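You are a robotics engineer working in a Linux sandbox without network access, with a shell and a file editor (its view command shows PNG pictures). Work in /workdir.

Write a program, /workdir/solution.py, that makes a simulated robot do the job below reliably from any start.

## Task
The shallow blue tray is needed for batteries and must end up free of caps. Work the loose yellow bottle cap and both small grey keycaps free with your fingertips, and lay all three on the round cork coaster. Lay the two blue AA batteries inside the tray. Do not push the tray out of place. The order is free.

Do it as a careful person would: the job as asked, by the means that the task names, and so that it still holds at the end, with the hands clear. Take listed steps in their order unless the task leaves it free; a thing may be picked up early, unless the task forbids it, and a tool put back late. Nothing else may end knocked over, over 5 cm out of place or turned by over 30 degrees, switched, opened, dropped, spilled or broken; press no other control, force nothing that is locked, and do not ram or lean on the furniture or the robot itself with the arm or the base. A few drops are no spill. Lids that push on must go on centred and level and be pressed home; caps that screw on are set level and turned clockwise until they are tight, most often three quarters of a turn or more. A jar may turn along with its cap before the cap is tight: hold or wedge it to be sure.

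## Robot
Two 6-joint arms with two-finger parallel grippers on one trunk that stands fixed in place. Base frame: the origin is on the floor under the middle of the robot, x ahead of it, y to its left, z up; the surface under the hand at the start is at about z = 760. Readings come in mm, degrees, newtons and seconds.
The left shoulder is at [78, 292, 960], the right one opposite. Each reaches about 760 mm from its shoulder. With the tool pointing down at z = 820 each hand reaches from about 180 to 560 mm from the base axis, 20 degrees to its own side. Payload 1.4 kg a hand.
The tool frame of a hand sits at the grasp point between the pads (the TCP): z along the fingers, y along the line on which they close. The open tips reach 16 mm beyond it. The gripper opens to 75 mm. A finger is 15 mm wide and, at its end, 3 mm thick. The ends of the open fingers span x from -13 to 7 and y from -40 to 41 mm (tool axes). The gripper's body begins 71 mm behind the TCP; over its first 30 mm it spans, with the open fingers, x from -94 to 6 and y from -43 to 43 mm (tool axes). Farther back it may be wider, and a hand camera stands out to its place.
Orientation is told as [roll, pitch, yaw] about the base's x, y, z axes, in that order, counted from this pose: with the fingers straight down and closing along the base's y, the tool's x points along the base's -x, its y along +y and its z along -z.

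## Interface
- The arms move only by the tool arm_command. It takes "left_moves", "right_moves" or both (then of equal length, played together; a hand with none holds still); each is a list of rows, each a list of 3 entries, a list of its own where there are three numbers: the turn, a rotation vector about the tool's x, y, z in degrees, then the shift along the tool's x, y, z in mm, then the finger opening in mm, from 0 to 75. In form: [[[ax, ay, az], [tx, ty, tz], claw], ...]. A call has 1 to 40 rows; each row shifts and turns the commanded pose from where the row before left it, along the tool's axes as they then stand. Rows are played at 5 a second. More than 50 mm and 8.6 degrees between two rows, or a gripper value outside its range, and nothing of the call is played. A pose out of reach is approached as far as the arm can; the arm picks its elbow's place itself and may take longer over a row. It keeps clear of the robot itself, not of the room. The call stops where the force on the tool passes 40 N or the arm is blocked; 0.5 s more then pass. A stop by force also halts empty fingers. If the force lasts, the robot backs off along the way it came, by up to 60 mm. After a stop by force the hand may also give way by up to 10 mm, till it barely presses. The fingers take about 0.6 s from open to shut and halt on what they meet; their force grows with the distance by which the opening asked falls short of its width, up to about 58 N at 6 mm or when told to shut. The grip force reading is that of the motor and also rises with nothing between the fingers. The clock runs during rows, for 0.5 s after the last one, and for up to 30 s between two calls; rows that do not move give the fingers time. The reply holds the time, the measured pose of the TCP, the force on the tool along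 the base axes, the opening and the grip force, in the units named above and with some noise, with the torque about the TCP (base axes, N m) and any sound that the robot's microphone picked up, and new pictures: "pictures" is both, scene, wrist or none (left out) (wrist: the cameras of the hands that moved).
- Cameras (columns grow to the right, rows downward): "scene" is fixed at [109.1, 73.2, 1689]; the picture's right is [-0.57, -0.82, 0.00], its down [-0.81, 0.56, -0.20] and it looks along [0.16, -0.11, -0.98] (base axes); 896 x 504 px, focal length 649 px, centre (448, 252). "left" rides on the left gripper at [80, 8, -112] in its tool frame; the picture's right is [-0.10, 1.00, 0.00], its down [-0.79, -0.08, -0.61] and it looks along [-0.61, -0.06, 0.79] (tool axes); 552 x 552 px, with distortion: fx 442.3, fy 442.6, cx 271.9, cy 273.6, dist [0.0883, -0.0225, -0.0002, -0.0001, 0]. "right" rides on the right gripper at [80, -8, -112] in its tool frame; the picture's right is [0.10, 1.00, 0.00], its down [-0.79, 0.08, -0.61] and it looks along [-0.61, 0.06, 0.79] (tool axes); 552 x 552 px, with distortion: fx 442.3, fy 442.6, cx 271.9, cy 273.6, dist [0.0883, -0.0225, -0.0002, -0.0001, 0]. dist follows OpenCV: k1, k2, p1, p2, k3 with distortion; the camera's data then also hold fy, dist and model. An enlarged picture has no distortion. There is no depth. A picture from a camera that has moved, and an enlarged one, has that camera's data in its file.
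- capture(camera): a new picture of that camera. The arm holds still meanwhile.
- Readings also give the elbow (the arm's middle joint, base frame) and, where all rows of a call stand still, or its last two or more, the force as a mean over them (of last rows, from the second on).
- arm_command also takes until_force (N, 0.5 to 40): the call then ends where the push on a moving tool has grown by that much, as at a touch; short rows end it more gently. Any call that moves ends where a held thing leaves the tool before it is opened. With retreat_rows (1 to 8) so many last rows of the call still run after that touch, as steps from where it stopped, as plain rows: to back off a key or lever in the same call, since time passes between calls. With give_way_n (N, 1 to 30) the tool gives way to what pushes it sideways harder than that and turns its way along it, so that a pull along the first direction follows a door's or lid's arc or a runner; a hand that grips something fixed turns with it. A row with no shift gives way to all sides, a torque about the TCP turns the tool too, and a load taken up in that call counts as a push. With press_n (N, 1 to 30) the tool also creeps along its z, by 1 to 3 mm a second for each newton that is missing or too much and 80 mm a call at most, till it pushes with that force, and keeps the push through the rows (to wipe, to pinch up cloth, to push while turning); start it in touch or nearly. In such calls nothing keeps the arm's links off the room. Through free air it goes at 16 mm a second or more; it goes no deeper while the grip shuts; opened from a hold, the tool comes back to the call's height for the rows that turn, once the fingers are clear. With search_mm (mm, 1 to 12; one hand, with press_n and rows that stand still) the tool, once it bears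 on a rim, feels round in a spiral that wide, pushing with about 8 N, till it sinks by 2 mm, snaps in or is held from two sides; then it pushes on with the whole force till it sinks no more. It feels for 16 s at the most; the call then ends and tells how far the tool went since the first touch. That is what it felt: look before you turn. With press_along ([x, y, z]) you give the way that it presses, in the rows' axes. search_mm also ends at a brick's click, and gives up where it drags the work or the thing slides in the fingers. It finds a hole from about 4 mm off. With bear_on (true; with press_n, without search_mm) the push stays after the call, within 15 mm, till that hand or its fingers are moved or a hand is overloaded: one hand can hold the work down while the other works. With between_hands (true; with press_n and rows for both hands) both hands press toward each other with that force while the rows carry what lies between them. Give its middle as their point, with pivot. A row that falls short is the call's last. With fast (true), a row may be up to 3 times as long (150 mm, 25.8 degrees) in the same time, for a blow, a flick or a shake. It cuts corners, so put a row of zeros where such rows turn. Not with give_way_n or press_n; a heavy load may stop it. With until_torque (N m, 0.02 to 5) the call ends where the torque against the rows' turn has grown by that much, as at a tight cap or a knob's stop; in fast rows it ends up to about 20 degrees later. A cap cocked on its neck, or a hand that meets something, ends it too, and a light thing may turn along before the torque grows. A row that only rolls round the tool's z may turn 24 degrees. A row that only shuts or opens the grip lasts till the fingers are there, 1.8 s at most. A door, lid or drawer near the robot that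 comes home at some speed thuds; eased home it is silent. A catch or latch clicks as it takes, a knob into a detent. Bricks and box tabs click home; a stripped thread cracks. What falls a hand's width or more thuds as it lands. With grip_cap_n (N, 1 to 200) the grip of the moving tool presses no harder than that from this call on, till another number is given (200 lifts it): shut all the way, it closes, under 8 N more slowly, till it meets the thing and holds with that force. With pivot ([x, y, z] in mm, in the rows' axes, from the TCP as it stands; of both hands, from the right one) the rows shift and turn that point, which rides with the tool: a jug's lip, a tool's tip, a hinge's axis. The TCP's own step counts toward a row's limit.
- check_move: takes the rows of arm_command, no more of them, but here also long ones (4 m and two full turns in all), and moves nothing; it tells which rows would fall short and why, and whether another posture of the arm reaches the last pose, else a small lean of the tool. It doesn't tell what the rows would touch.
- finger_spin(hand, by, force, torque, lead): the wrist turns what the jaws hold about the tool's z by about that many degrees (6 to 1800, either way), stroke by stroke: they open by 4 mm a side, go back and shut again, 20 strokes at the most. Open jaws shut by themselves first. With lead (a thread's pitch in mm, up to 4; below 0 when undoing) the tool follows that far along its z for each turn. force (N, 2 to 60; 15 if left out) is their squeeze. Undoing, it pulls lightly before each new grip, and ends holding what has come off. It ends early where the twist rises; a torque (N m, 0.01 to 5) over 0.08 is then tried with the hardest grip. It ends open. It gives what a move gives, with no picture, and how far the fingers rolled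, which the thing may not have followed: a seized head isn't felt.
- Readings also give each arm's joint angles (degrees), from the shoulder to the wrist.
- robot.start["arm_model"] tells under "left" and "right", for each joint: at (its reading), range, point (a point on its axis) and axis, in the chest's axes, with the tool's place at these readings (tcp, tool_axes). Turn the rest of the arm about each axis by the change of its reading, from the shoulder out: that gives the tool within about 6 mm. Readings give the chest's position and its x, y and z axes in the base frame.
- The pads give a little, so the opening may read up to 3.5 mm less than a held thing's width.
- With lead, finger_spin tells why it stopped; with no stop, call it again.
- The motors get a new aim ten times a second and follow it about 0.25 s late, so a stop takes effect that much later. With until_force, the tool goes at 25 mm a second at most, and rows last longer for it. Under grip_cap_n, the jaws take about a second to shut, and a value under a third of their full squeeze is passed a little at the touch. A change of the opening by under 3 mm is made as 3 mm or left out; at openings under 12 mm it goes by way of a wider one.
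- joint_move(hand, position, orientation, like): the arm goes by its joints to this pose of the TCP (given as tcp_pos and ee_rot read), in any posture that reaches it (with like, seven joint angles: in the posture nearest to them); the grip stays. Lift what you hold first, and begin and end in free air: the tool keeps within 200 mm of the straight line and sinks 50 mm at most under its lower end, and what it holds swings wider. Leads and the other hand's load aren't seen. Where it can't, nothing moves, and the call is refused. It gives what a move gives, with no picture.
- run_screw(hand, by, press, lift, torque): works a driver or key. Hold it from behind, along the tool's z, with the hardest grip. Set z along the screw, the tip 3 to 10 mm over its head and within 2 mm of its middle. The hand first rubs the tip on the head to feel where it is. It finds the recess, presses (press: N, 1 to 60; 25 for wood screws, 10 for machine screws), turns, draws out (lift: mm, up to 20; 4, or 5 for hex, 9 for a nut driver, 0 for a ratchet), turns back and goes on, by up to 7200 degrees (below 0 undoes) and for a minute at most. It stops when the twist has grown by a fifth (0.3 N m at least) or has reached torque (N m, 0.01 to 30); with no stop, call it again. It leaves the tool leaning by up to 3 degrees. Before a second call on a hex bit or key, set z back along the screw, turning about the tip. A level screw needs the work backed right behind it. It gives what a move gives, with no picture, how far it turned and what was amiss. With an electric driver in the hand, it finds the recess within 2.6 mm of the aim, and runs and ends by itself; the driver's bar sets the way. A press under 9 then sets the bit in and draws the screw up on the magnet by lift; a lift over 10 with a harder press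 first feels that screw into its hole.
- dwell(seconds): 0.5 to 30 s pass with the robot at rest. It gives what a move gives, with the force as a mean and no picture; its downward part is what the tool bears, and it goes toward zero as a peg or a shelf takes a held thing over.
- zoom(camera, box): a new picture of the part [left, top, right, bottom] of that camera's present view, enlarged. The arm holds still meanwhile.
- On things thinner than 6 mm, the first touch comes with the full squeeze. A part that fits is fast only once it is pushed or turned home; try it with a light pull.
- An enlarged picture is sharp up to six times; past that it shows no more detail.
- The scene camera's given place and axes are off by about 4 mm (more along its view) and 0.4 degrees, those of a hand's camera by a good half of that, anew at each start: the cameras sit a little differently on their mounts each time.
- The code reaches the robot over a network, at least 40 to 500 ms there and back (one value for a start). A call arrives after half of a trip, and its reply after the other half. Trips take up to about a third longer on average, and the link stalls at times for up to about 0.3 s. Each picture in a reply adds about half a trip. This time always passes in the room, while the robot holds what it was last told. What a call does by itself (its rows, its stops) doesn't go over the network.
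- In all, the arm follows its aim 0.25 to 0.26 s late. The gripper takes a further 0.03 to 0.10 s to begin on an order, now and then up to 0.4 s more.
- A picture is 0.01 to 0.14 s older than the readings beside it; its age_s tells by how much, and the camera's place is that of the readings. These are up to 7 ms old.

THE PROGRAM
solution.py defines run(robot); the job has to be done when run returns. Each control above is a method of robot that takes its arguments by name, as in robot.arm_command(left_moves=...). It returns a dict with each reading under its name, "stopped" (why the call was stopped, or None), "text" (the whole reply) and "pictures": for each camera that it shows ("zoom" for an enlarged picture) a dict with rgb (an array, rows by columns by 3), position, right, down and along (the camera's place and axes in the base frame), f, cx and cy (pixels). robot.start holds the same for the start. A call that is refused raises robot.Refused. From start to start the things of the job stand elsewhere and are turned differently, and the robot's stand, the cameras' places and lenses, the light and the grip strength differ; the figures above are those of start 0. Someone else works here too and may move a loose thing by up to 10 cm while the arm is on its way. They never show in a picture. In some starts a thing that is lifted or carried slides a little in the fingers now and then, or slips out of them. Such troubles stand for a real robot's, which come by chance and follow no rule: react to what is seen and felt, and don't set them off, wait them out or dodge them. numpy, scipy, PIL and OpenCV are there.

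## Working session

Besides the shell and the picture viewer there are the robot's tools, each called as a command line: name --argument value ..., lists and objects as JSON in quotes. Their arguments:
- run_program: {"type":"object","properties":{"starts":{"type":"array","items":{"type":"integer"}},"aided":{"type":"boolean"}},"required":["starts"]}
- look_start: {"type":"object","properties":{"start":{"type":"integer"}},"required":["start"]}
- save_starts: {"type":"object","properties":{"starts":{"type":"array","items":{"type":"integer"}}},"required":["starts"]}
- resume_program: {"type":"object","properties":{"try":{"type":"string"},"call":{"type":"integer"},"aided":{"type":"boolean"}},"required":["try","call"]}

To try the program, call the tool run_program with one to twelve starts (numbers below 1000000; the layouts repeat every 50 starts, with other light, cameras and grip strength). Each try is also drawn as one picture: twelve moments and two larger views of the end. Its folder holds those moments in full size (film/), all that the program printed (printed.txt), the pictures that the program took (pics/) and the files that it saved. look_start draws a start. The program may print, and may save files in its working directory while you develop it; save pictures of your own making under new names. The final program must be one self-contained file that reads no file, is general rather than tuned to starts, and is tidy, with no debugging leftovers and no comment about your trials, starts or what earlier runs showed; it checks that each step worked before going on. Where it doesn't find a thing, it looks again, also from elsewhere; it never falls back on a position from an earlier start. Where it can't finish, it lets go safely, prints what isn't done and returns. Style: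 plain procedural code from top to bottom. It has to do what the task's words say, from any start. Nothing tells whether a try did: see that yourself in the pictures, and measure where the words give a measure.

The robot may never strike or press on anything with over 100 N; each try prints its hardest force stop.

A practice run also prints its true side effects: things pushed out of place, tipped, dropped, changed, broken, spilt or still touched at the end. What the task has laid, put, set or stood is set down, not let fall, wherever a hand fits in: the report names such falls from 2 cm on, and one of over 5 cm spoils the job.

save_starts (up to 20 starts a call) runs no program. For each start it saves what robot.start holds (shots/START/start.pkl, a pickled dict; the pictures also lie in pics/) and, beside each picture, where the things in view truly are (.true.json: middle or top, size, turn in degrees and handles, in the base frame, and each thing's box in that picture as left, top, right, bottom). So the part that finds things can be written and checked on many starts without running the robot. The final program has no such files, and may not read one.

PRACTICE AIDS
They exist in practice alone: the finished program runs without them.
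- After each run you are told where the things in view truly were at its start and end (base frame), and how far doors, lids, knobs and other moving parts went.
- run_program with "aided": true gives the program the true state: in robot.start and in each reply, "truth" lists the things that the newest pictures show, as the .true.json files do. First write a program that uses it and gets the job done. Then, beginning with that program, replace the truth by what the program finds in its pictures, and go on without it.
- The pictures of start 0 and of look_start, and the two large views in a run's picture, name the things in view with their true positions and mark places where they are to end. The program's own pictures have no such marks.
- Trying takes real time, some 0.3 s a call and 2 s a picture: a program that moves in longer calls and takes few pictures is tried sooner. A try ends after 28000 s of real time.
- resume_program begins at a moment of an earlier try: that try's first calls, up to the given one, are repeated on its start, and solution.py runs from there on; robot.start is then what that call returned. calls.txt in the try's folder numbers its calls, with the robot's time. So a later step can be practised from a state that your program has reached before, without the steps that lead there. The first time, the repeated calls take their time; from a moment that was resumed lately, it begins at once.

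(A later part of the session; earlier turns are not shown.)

```bash
cd /workdir && ls && wc -l src/*.py && cat dev/build.sh && cat src/d_survey.py
```

```text
dev
pics
runs
shots
solution.py
src
start0
  244 src/a_geometry.py
  503 src/b_vision.py
  117 src/c_motion.py
  257 src/d_survey.py
  145 src/e_plan.py
  195 src/f_job.py
 1461 total
cd /workdir
python - "$1" <<'P'
import sys,glob
s='\n\n\n'.join(open(f).read().strip('\n') for f in sorted(glob.glob('src/*.py')))+'\n'
if sys.argv[1]!='final': s+=open('dev/hook.py').read()
open('solution.py','w').write(s)
P
# ---------------------------------------------------------------- keeping track of things

def known(world, kind):
    return [thing for thing in world['things'] if thing['kind'] == kind]


def missing(world, kind):
    held = [arm for arm in world['arms'] if arm['load'] and arm['load']['kind'] == kind]
    return COUNT[kind] - len(known(world, kind)) - len(held)


def contents(world, holder):
    return [thing for thing in world['things'] if thing['rests_on'] == holder['kind']]


def forget(world, thing):
    """Drops a thing from the records, along with what lies on it."""
    for other in contents(world, thing) + [thing]:
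        world['things'] = [kept for kept in world['things'] if kept is not other]
        world['last_place'][other['kind']] = other['pose'][:2]


def relocate(world, thing, pose):
    """Notes that a thing has just been seen at a pose, and shifts what lies on it along.

    All places are measured from the tray, so everything is shifted along with that.
    """
    others = [other for other in world['things'] if other is not thing]
    for other in others if thing['kind'] == 'tray' else contents(world, thing):
        place = to_world(pose, np.r_[to_local(thing['pose'], other['pose']), 0.0])
        other['pose'] = np.r_[place[:2], other['pose'][2] + pose[2] - thing['pose'][2]]
    thing.update(pose=pose, just_seen=True, checked=True)


def support_at(world, pose):
    for thing in known(world, 'tray') + known(world, 'coaster'):
        if distance_from(thing, pose[:2]) < 0:
            return thing['kind']
    return 'desk'


def is_home(world, thing):
    """Whether a thing lies upright and wholly on the coaster, or in the tray with both its ends clear of the wall."""
    rim = contour(thing['kind'])
    if thing['kind'] == 'battery':
        rim = np.vstack([rim, np.outer([-1, 1], [SIZE['battery'][0] / 2 + TRAY_WALL + 2.5, 0, 0])])
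    rim = to_world(thing['pose'], rim)
    return not thing['tilt'] and any(distance_from(goal, rim).max() < 0 for goal in known(world, GOAL[thing['kind']]))


def blocks_tray(world, battery):
    """Whether a battery lies so askew in the tray that no lane is left free beside it."""
    rim = to_local(known(world, 'tray')[0]['pose'], to_world(battery['pose'], contour('battery')))
    inside = np.array(SIZE['tray'][:2]) / 2 - TRAY_WALL
    return max(*(inside - rim.max(axis=0)), *(inside + rim.min(axis=0))) < BATTERY_LANE


def track_tray(world, arm, view):
    """Gauges the arm on the tray if that is in view, and tells whether it was.

    An arm that sees it for the first time gets a bias, by which it agrees with the other arm on the tray's place.
    """
    for tray in known(world, 'tray'):
        seen = seen_share(view, tray) * (apart(tray['pose'], view['middle']) < view['sight'])
        pose = gauge_on_tray(arm, view, [tray['pose']], 1.5) if seen > 0.3 and arm['gauged'] else None
        if pose is not None:
            relocate(world, tray, pose)
            return True
        if seen < 0.6:
            return False
        tray['checked'] = False
    for tray in spot(view, 'tray'):
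        likely = tray['seen'] > 0.7 and tray['score'] > 0.4 and tray['alone'] > 0.5
        pose = gauge_on_tray(arm, view, [tray['pose'], tray['pose'] + [0, 0, 90]], 8.0) if likely else None
        if pose is not None:
            for old in known(world, 'tray'):
                if not arm['gauged'] and apart(old['pose'], pose) < 50:
                    arm['bias'][:2] += old['pose'][:2] - pose[:2]
                    pose[:2] = old['pose'][:2]
                forget(world, old)
            world['things'].append(dict(tray, pose=pose, just_seen=True, checked=True))
            return True
    return False


def add_context(world, view):
    """Adds to a view what is known already: what shows over the tray's rim, and which things were seen before.

    A battery is a deeper blue than the tray. Where one is known to lie any blue counts, since it pales in shadow.
    """
    trays, maps = known(world, 'tray'), view['maps']
    view['over_rim'] = covered_by(view, trays, -TRAY_WALL, (14.0, 30.0))
    view['keycaps'] = known(world, 'keycap')
    view['batteries'] = [battery for battery in known(world, 'battery') if 'band' in battery]
    lying = [battery for battery in known(world, 'battery') if battery['rests_on'] == 'desk']
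    expected = covered_by(view, lying, 10.0) & ~covered_by(view, trays, 3.0)
    maps['battery'] = np.where(expected, ramp(view['blue'], -0.1, 0.05), maps['battery'] * (1 - 0.8 * maps['tray']))


def straddles_wall(world, thing):
    """Whether a find's foot lies across the tray's wall, as that of no keycap can."""
    foot = to_world(thing['pose'], body(thing)[body(thing)[:, 2] < 5])
    depths = [-distance_from(tray, foot) for tray in known(world, 'tray')]
    return any(depth.min() < TRAY_WALL / 2 < depth.max() for depth in depths)


def measure(world, view, kind):
    """The things of one kind near the middle of a view, each with its exact pose and a quality from 0 to 1."""
    fit = {'coaster': fit_coaster, 'battery': fit_battery, 'cap': fit_cap, 'keycap': fit_keycap}[kind]
    found = []
    for thing in spot(view, kind):
        if thing['seen'] < (0.5 if kind == 'coaster' else 0.85) or apart(thing['pose'], view['middle']) > view['sight']:
            continue
        if kind != 'coaster':
            thing['rests_on'] = support_at(world, thing['pose'])
            ray = view['camera']['position'] - [*thing['pose'][:2], PLAN_LEVEL]
            thing['pose'][:2] += ray[:2] / ray[2] * (FLOOR[thing['rests_on']] + SIZE[kind][2] / 2 - PLAN_LEVEL)
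        share = fit(view, thing)
        thing['quality'] = min(0.3 * thing['score'] + 0.7 * share, 2 * thing['score'] - 0.1)
        if thing['quality'] > 0.45 and not (kind == 'keycap' and straddles_wall(world, thing)):
            found.append(thing)
    found.sort(key=lambda thing: -thing['quality'])
    return [thing for k, thing in enumerate(found)
            if all(distance_from(better, thing['pose']) > 3 for better in found[:k])]


def is_new(world, thing):
    """Whether a find is sure enough, and is neither part of a known thing nor something refuted before."""
    kind = thing['kind']
    overlaps = any(distance_from(other, thing['pose'][:2]) < 4 for other in world['things'] if other['kind'] in GOAL)
    refuted = any(other['kind'] == kind and apart(other['pose'], thing['pose']) < 12 for other in world['refuted'])
    stray = kind == 'keycap' and thing['rests_on'] == 'desk'
    sure = thing['quality'] > 0.6 + 0.08 * (refuted + stray)
    return sure and (kind == 'coaster' or thing['alone'] > (0.87 if stray else 0.5) and not overlaps)


def track(world, view, kind):
    """Updates the known things of a kind from a view, doubts those that fail to show, and adds missing ones."""
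    found = measure(world, view, kind)
    pairs = sorted(product(known(world, kind), found), key=lambda pair: apart(pair[0]['pose'], pair[1]['pose']))
    for thing, find in pairs:
        sure = find['quality'] > 0.72 or kind == 'coaster'
        shift = apart(thing['pose'], find['pose'])
        near = shift < 40 if sure else shift < 10 and turned(thing, find['pose'][2]) < 25
        if near and not thing['just_seen'] and not find.get('matched'):
            relocate(world, thing, find['pose'])
            thing.update(find)
            find['matched'] = True
    for thing in known(world, kind):
        in_sight = apart(thing['pose'], view['middle']) < view['sight'] - 15 and seen_share(view, thing) > 0.97
        if in_sight and not thing['just_seen']:
            thing['checked'] = False
    last_place = world['last_place'].get(kind, view['middle'])
    for find in sorted(found, key=lambda find: apart(find['pose'], last_place) / 600 - find['quality']):
        if missing(world, kind) and not find.get('matched') and is_new(world, find):
            world['things'].append(find)
            relocate(world, find, find['pose'])


def look(robot, world, arm):
    """Learns what a hand's camera shows. Tells whether the tray was gauged."""
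    play(robot, arm, still_rows(arm, 1), pictures='wrist')
    if not arm['mount_gauged'] and not arm['load']:
        gauge_mount(arm, hand_view(arm, arm['picture']))
    for thing in world['things']:
        thing['just_seen'] = False
    view = hand_view(arm, arm['picture'])
    gauged = track_tray(world, arm, view)
    add_context(world, view)
    if arm['load'] and arm['load']['kind'] == 'battery':
        fit_held_battery(view, arm['load'])
    if arm['gauged']:
        for kind in ('coaster', 'battery', 'cap', 'keycap'):
            track(world, view, kind)
    return gauged


def viewpoint(robot, arm, point, distance, twist=0.0, least_lean=0.0):
    """A pose that points the fingers at a place on the desk from some distance, or None if there is none."""
    ways = []
    for lean in np.arange(least_lean, 46.0, 5.0):
        axes = tool_axes(bearing(arm, point) + twist, lean)
        position = np.array([point[0], point[1], DESK + 8]) - axes @ (GRIP_POINT + [0, 0, distance])
        ways.append({'pose': (position, axes), 'merit': -0.1 * lean})
    best = best_reached(robot, arm, ways, 0.0)
    return best and best['pose']


def look_at(robot, world, arm, point, distance=130.0, twist=0.0, least_lean=0.0):
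    pose = viewpoint(robot, arm, point, distance, twist, least_lean)
    if pose is None:
        return False
    make_way(robot, world, arm)
    rise(robot, arm, 35.0)
    if not arm['load']:
        arm['opening'] = 75.0
    move(robot, arm, pose)
    return look(robot, world, arm)


def arm_for(world, point):
    """The arm to look at a place with: one that is loaded or out near it, else the one on its side."""
    busy = [arm for arm in world['arms'] if arm['load'] or not arm['parked'] and point[1] * arm['side'] > -90]
    return busy[0] if busy else world['arms'][0 if point[1] > 0 else 1]


def inspect(robot, world, thing):
    """Looks straight at a thing, from two sides if need be, and forgets it if it does not show."""
    arm = arm_for(world, thing['pose'])
    thing['checked'] = False
    for twist, least_lean in ((0, 0), (40, 15)):
        look_at(robot, world, arm, thing['pose'], 60.0 if arm['load'] else 120.0, twist, least_lean)
        if thing['checked'] or not any(other is thing for other in world['things']):
            return
    forget(world, thing)
    world['refuted'].append(thing)


def leads(robot, world, kind):
    """Places where the scene camera shows something like the thing, the likeliest first."""
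    for arm in world['arms']:
        if not arm['load']:
            park(robot, arm)
    view = scene_view(world['arms'], robot.capture(camera='scene')['pictures']['scene'])
    found = [thing for thing in spot(view, kind) if thing['score'] > 0.25 and thing['alone'] > 0.5]
    return [thing['pose'][:2] for thing in sorted(found, key=lambda thing: -thing['score'] * thing['alone'])]


def search(robot, world, kind):
    """Looks for missing things of a kind where one last was, where the scene camera suggests, then everywhere."""
    def look_through(points, distance):
        for point in points:
            if missing(world, kind) and all(apart(point, thing['pose']) > 20 for thing in known(world, kind)):
                look_at(robot, world, arm_for(world, point), point, distance)

    last_place = world['last_place'].get(kind)
    if last_place is not None:
        look_through([last_place], 170.0)
    if missing(world, kind):
        look_through(leads(robot, world, kind), 150.0)
    sweep = [(x, y) for y in (-330, -110, 110, 330) for x in (220, 320, 420, 520, 620)]
    centre = (400, -200 if kind == 'battery' else 100) if last_place is None else last_place
    look_through(sorted(sweep, key=lambda point: apart(point, centre)), 190.0)
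    return not missing(world, kind)


def gauge(robot, world, arm):
    """Looks at the tray from three sides, which tells the arm's joint offsets."""
    views = 0
    for twist, least_lean, distance in ((0, 0, 150), (35, 25, 110), (-35, 15, 110), (0, 30, 130), (15, 5, 130)):
        if views < 3 and (known(world, 'tray') or search(robot, world, 'tray')):
            tray = known(world, 'tray')[0]
            views += look_at(robot, world, arm, tray['pose'], distance, twist, least_lean)
            arm['gauged'] = views > 0
            if not tray['checked'] and any(other is tray for other in world['things']):
                inspect(robot, world, tray)
    return arm['gauged']
```

```bash
cd /workdir && cat src/f_job.py src/e_plan.py
```

```text
# ---------------------------------------------------------------- the job

def holds(arm):
    return arm['load'] is not None and arm['width'] > 5


def sight(robot, world, arm, thing):
    """Looks, and tells whether a thing's place is known. For one that keeps hiding close up, the tray's will do."""
    gauged = look(robot, world, arm)
    return thing['just_seen'] or gauged and thing['rests_on'] == 'tray' and thing.get('misses', 0) >= 2


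def line_up(robot, world, thing, grip):
    """Brings the open fingers over a thing by sight. Gives the pose in which to grip, or None if it is not there.

    A tipped keycap is tall and may be seen from straight above, so there the fingers stay wider, out of the view.
    """
    arm = grip['arm']
    make_way(robot, world, arm)
    rise(robot, arm, 45.0)
    arm['opening'] = grip['opening'] + 25 * bool(thing['tilt'])
    move(robot, arm, raised(grip['pose'], APPROACH))
    pose = adjusted(world, thing, grip) if sight(robot, world, arm, thing) else None
    if pose is None:
        return None
    midway = (APPROACH + HOVER) / 2
    move(robot, arm, raised(pose, midway), SLOW)
    for height in (HOVER, midway):
        move(robot, arm, raised(pose, height), SLOW)
        if sight(robot, world, arm, thing):
            return adjusted(world, thing, dict(grip, pose=pose))
    return None


def pinch(robot, thing, grip, pose):
    """Shuts the fingers. A keycap tapers, so its width tells of a grip that is too high: that is made anew, deeper."""
    arm = grip['arm']
    set_fingers(robot, arm, 0.0)
    if thing['kind'] == 'keycap' and TOP_WIDTH['keycap'] - 2 < arm['width'] < FIRM_WIDTH - 1:
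        height = hand_pose(arm)[0][2] - min((FIRM_WIDTH - arm['width']) / KEYCAP_TAPER, 4.0)
        set_fingers(robot, arm, grip['opening'])
        move(robot, arm, raised(pose, height - pose[0][2]), SLOW, may_touch=True)
        set_fingers(robot, arm, 0.0)


def take(robot, world, thing, grip):
    """Picks a thing up and tells whether the fingers hold it."""
    arm = grip['arm']
    pose = line_up(robot, world, thing, grip)
    if pose is None:
        thing.update(checked=thing['just_seen'], misses=thing.get('misses', 0) + (not thing['just_seen']))
        return False
    thing['checked'] = False
    if arm['opening'] != grip['opening']:
        set_fingers(robot, arm, grip['opening'])
    if lower(robot, arm, pose, 9.0 if thing['rests_on'] == 'desk' else 0.0) < 4:
        pinch(robot, thing, grip, pose)
        if 0.4 * SIZE[thing['kind']][1] < arm['width'] < SIZE[thing['kind']][1] + 0.7:
            arm['load'] = make_load(thing, hand_pose(arm), grip['lean'])
            forget(world, thing)
            move(robot, arm, raised(hand_pose(arm), CARRY), SLOW)
            return holds(arm)
        set_fingers(robot, arm, grip['opening'])
    rise(robot, arm, 35.0)
    return False


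def release(robot, world, arm):
    """Opens the fingers a little and draws them straight up. The thing is taken to lie where they were."""
    kind = arm['load']['kind']
    position, axes = hand_pose(arm)
    place = position + axes @ arm['load']['hull'].mean(axis=0)
    pose = np.r_[place[:2], np.degrees(np.arctan2(-axes[0, 1], axes[1, 1]))]
    set_fingers(robot, arm, max(arm['width'], SIZE[kind][1]) + 2 * RELEASE_GAP)
    arm['load'] = None
    thing = {'kind': kind, 'pose': pose, 'tilt': 0.0, 'rests_on': support_at(world, pose), 'checked': False}
    world['things'].append(thing)
    rise(robot, arm, 35.0)


def note_obstacle(load, pose):
    """For a load that met something on its way down: shuns that place, and allows for it having slid in the fingers."""
    load['obstacles'].append(pose[0])
    load['hull'][:, 0] += 3.0 * np.sign(load['hull'][:, 0] - load['hull'][:, 0].mean())


def lay(robot, world, arm):
    """Carries the load low to where it belongs, looks again and sets it down. Tells whether it did."""
    kind = GOAL[arm['load']['kind']]
    over = None
    for _ in range(8):
        laying = holds(arm) and search(robot, world, kind) and plan_laying(robot, world, arm, arm['load'], over)
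        if not laying or not holds(arm):
            return False
        pose, goal = laying['pose'], known(world, kind)[0]
        if over is None or not alike(pose, over):
            over = raised(pose, CARRY)
            move(robot, arm, over, STEADY)
            look(robot, world, arm)
            if goal['just_seen']:
                continue
        elif lower(robot, arm, pose) < 8 and holds(arm):
            release(robot, world, arm)
            return True
        else:
            note_obstacle(arm['load'], pose)
        if holds(arm):
            inspect(robot, world, goal)
        over = None
    return False


def let_go(robot, world, arm):
    """Empties a hand: what it still holds goes back where it was taken from."""
    if holds(arm):
        pose = arm['load']['taken_at']
        rise(robot, arm, CARRY)
        move(robot, arm, raised(pose, CARRY), STEADY)
        lower(robot, arm, pose)
    if holds(arm):
        release(robot, world, arm)
    elif arm['load']:
        world['last_place'][arm['load']['kind']] = hand_pose(arm)[0][:2]
        arm['load'] = None
        rise(robot, arm, 35.0)


def take_stock(robot, world):
    """Looks at every thing that was touched or doubted since it was last seen, and searches for the missing ones."""
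    for kind in ('tray', 'coaster', 'cap', 'keycap', 'battery'):
        for thing in known(world, kind):
            if not thing['checked']:
                inspect(robot, world, thing)
        search(robot, world, kind)


def next_task(robot, world):
    """The next thing to move, with a grip for it: the tray is emptied, and room is made in it, before it is filled.

    A thing that has defied several grips, or only lies badly on the coaster, waits till the others have had their turn.
    """
    def waiting(kind):
        return [thing for thing in known(world, kind) if known(world, GOAL[kind]) and not is_home(world, thing)]

    def setbacks(thing):
        failures = sum(apart(pose[0], thing['pose']) < 15 for pose in world['failed_grips'])
        return failures // 4 + (thing['rests_on'] == 'coaster')

    in_the_way = [thing for thing in known(world, 'battery')
                  if waiting('battery') and is_home(world, thing) and blocks_tray(world, thing)]
    for thing in sorted(waiting('cap') + waiting('keycap') + in_the_way + waiting('battery'), key=setbacks):
        grip = plan_taking(robot, world, thing)
        if grip:
            return thing, grip
    return None, None


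def unfinished(world):
    counts = {kind: COUNT[kind] - sum(is_home(world, thing) for thing in known(world, kind)) for kind in GOAL}
    return [f'{count} {kind} not laid properly on the {GOAL[kind]}' for kind, count in counts.items() if count]


def do_job(robot, world):
    """Moves one thing after the other till a last look at them all shows that nothing is left to move."""
    for arm in world['arms']:
        park(robot, arm)
    if not all(gauge(robot, world, arm) for arm in world['arms'][::-1]):
        return
    reviewed = False
    for _ in range(30):
        take_stock(robot, world)
        thing, grip = next_task(robot, world)
        if thing is None and reviewed:
            return
        reviewed = thing is None
        if reviewed:
            for other in world['things']:
                other['checked'] = other['just_seen']
        elif not (take(robot, world, thing, grip) and lay(robot, world, grip['arm'])):
            world['failed_grips'].append(grip['pose'])
            let_go(robot, world, grip['arm'])


def run(robot):
    world = {'arms': [make_arm(robot.start, name) for name in ('left', 'right')], 'things': [], 'refuted': [],
             'failed_grips': [], 'last_place': {}}
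    try:
        do_job(robot, world)
    except robot.Refused as refusal:
        print('A call was refused:', refusal)
    for arm in world['arms']:
        let_go(robot, world, arm)
        park(robot, arm)
    problems = unfinished(world)
    print('Not done: ' + '; '.join(problems) if problems else 'Done.')
# ---------------------------------------------------------------- planning

@lru_cache(maxsize=64)
def finger_ends(opening):
    """Points on the ends of the open fingers, and on the line along which their tips will shut."""
    ends = [finger_points(opening, side, np.linspace(16, -12, 9), 5) for side in (-1, 1)]
    return np.vstack(ends + [np.linspace([0, -opening / 2, 16], [0, opening / 2, 16], 25)])


def fingers_at(pose, opening):
    return pose[0] + finger_ends(opening) @ pose[1].T


def tip_height(pose, opening):
    return fingers_at(pose, opening)[:, 2].min()


def clearance(world, points, but=None):
    """How far points stay from the tray's walls and from the things that lie about."""
    least = np.inf
    for thing in world['things']:
        if thing is but or thing['kind'] == 'coaster':
            continue
        beside, top = distance_from(thing, points), FLOOR[thing['rests_on']] + body(thing)[:, 2].max()
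        if thing['kind'] == 'tray':
            beside = np.abs(beside + TRAY_WALL / 2) - TRAY_WALL / 2
        least = min(least, np.maximum(beside, points[:, 2] - top).min())
    return least


def grip_pose(thing, axes, opening):
    """The hand's pose with a thing between the fingers and their tips just clear of what it rests on."""
    position = np.r_[thing['pose'][:2], 0.0] - axes @ GRIP_POINT
    tips = FLOOR[thing['rests_on']] + TIP_GAP + 2.0 * (thing['kind'] == 'cap')
    return raised((position, axes), tips - tip_height((position, axes), opening))


def leans_for(thing, yaw):
    """The hand's leans for taking and for laying a thing, with the angle by which that turns a tipped one upright."""
    leans = [(lean, lean, 0.0) for lean in LEANS]
    for lean, last_lean in RIGHTING_LEANS if thing['tilt'] else ():
        top = tool_axes(yaw, last_lean) @ tool_axes(yaw, lean).T @ top_of(thing)
        righted = thing['tilt'] - np.degrees(np.arccos(top[2]))
        if righted > 55:
            leans.append((lean, last_lean, righted))
    return leans


def grips(world, thing):
    """Ways to put the open fingers round a thing. Roomy and upright ones have merit, and those that right it most."""
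    kind = thing['kind']
    yaws = thing['pose'][2] + np.arange(0, 360, {'cap': 10, 'keycap': 90, 'battery': 180}[kind])
    gaps = (2.5, 3.5, 4.5, 5.5, 6.0) if kind == 'keycap' else (3.0, 4.0, 5.0, 6.0)
    ways = []
    for yaw, roll, gap in product(yaws, rolls(kind), gaps):
        opening = (SIZE[kind][1] if thing['tilt'] else TOP_WIDTH[kind]) + 2 * gap
        for lean, last_lean, righted in leans_for(thing, yaw):
            pose = grip_pose(thing, tool_axes(yaw, lean, roll), opening)
            room = min(gap, clearance(world, fingers_at(pose, opening), but=thing))
            if room > -1:
                merit = room - 0.03 * abs(lean) - 0.15 * abs(roll) + 0.1 * righted
                merit -= 3.0 * abs(top_of(thing) @ pose[1][:, 1])
                merit -= sum(alike(pose, other) for other in world['failed_grips'])
                ways.append({'pose': pose, 'yaw': yaw, 'lean': last_lean, 'opening': opening, 'room': room,
                             'top': top_of(thing), 'merit': merit})
    return ways


def adjusted(world, thing, grip):
    """A grip's pose for where the thing now lies, or None if that calls for a new plan."""
    pose = grip_pose(thing, grip['pose'][1], grip['opening'])
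    roomy = clearance(world, fingers_at(pose, grip['opening']), but=thing) > min(grip['room'], 4.0) - 1.5
    as_planned = turned(thing, grip['yaw']) < 7 and top_of(thing) @ grip['top'] > 0.9
    return pose if roomy and as_planned and apart(pose[0], grip['pose'][0]) < 22 else None


def rolls(kind):
    """A battery may be held rolled about its own axis, which lets the arm reach farther out and nearer in."""
    return (0, -8, 8, -15, 15, -22, 22) if kind == 'battery' else (0,)


def make_load(thing, pose, lean):
    """A thing as the fingers hold it, with its hull in the tool's frame and the lean with which it is to be laid."""
    kind = thing['kind']
    foot = min(FLOOR[thing['rests_on']], tip_height(pose, SIZE[kind][1]) - 1.5)
    hull = (to_world(thing['pose'], body(thing), foot) - pose[0]) @ pose[1]
    hull[:, 1] -= hull[:, 1].mean()
    return {'kind': kind, 'hull': hull, 'lean': lean, 'taken_at': pose, 'thing': thing, 'obstacles': []}


def berths(world, kind):
    """Places on the coaster or in the tray, each with a merit. Those near the edge leave room for the other things."""
    goal = known(world, GOAL[kind])[0]
    if goal['kind'] == 'coaster':
        places = [(23 * np.cos(angle), 23 * np.sin(angle), 0.0) for angle in np.radians(np.arange(0, 360, 60))]
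    else:
        places = [(x, y, -0.1 * abs(x) - 0.05 * abs(abs(y) - 22))
                  for x, y in product((-15, 0, 15), (-30, -22, 0, 22, 30)) if x or y]
    return [(to_world(goal['pose'], [x, y, 0]), merit) for x, y, merit in places]


def plan_laying(robot, world, arm, load, favoured=None):
    """The best way to let go of a load, or None if the arm reaches none.

    The far side is filled first, so that nothing has to be carried over what lies there already. A tipped keycap is
    laid crosswise to the arm, since the hand can lean to both sides of it there.
    """
    kind = load['kind']
    opening = SIZE[kind][1] + 2 * RELEASE_GAP
    goal = known(world, GOAL[kind])[0]
    usual = goal['pose'][2] if kind == 'battery' else bearing(arm, goal['pose']) + 90 * bool(load['thing']['tilt'])
    source = load['taken_at'][0]
    ways = []
    for (place, merit), turn, roll in product(berths(world, kind), range(-180, 180, 15), rolls(kind)):
        axes = tool_axes(usual + turn, load['lean'], roll)
        hull = load['hull'] @ axes.T
        pose = np.r_[place[:2] - hull[:, :2].mean(axis=0), FLOOR[goal['kind']] - hull[:, 2].min()], axes
        pose = raised(pose, max(0.5, FLOOR[goal['kind']] + TIP_GAP - tip_height(pose, opening)))
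        inside = -distance_from(goal, pose[0] + hull).max() - TRAY_WALL * (goal['kind'] == 'tray')
        spacing = min(inside, clearance(world, pose[0] + hull, but=load['thing']))
        room = min(spacing, clearance(world, fingers_at(pose, opening), but=load['thing']))
        if room > 0.5:
            merit += min(room, AMPLE_ROOM) - 0.5 * max(0.0, 10 - spacing)
            merit -= 0.1 * abs(roll) + 0.015 * abs(wrapped(turn, 180))
            merit += 0.02 * (apart(place, source) - apart(goal['pose'], source) - 30)
            merit -= 3.0 * any(apart(pose[0], obstacle) < 15 for obstacle in load['obstacles'])
            merit += 2.0 * (favoured is not None and alike(pose, favoured))
            ways.append({'pose': pose, 'merit': merit})
    return best_reached(robot, arm, ways, CARRY)


def plan_taking(robot, world, thing):
    """An arm and a grip with which a thing can be both taken and laid where it belongs, or None."""
    ways = grips(world, thing)
    for arm in world['arms'][::-1] if thing['kind'] == 'battery' else world['arms']:
        best, best_merit = None, -np.inf
        for lean in sorted({way['lean'] for way in ways}):
            worthwhile = [way for way in ways if way['lean'] == lean and way['merit'] + AMPLE_ROOM - 0.3 > best_merit]
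            grip = best_reached(robot, arm, worthwhile, APPROACH)
            laying = grip and plan_laying(robot, world, arm, make_load(thing, grip['pose'], lean))
            if laying and grip['merit'] + laying['merit'] > best_merit:
                best, best_merit = grip, grip['merit'] + laying['merit']
        if best:
            return dict(best, arm=arm)
    return None
```

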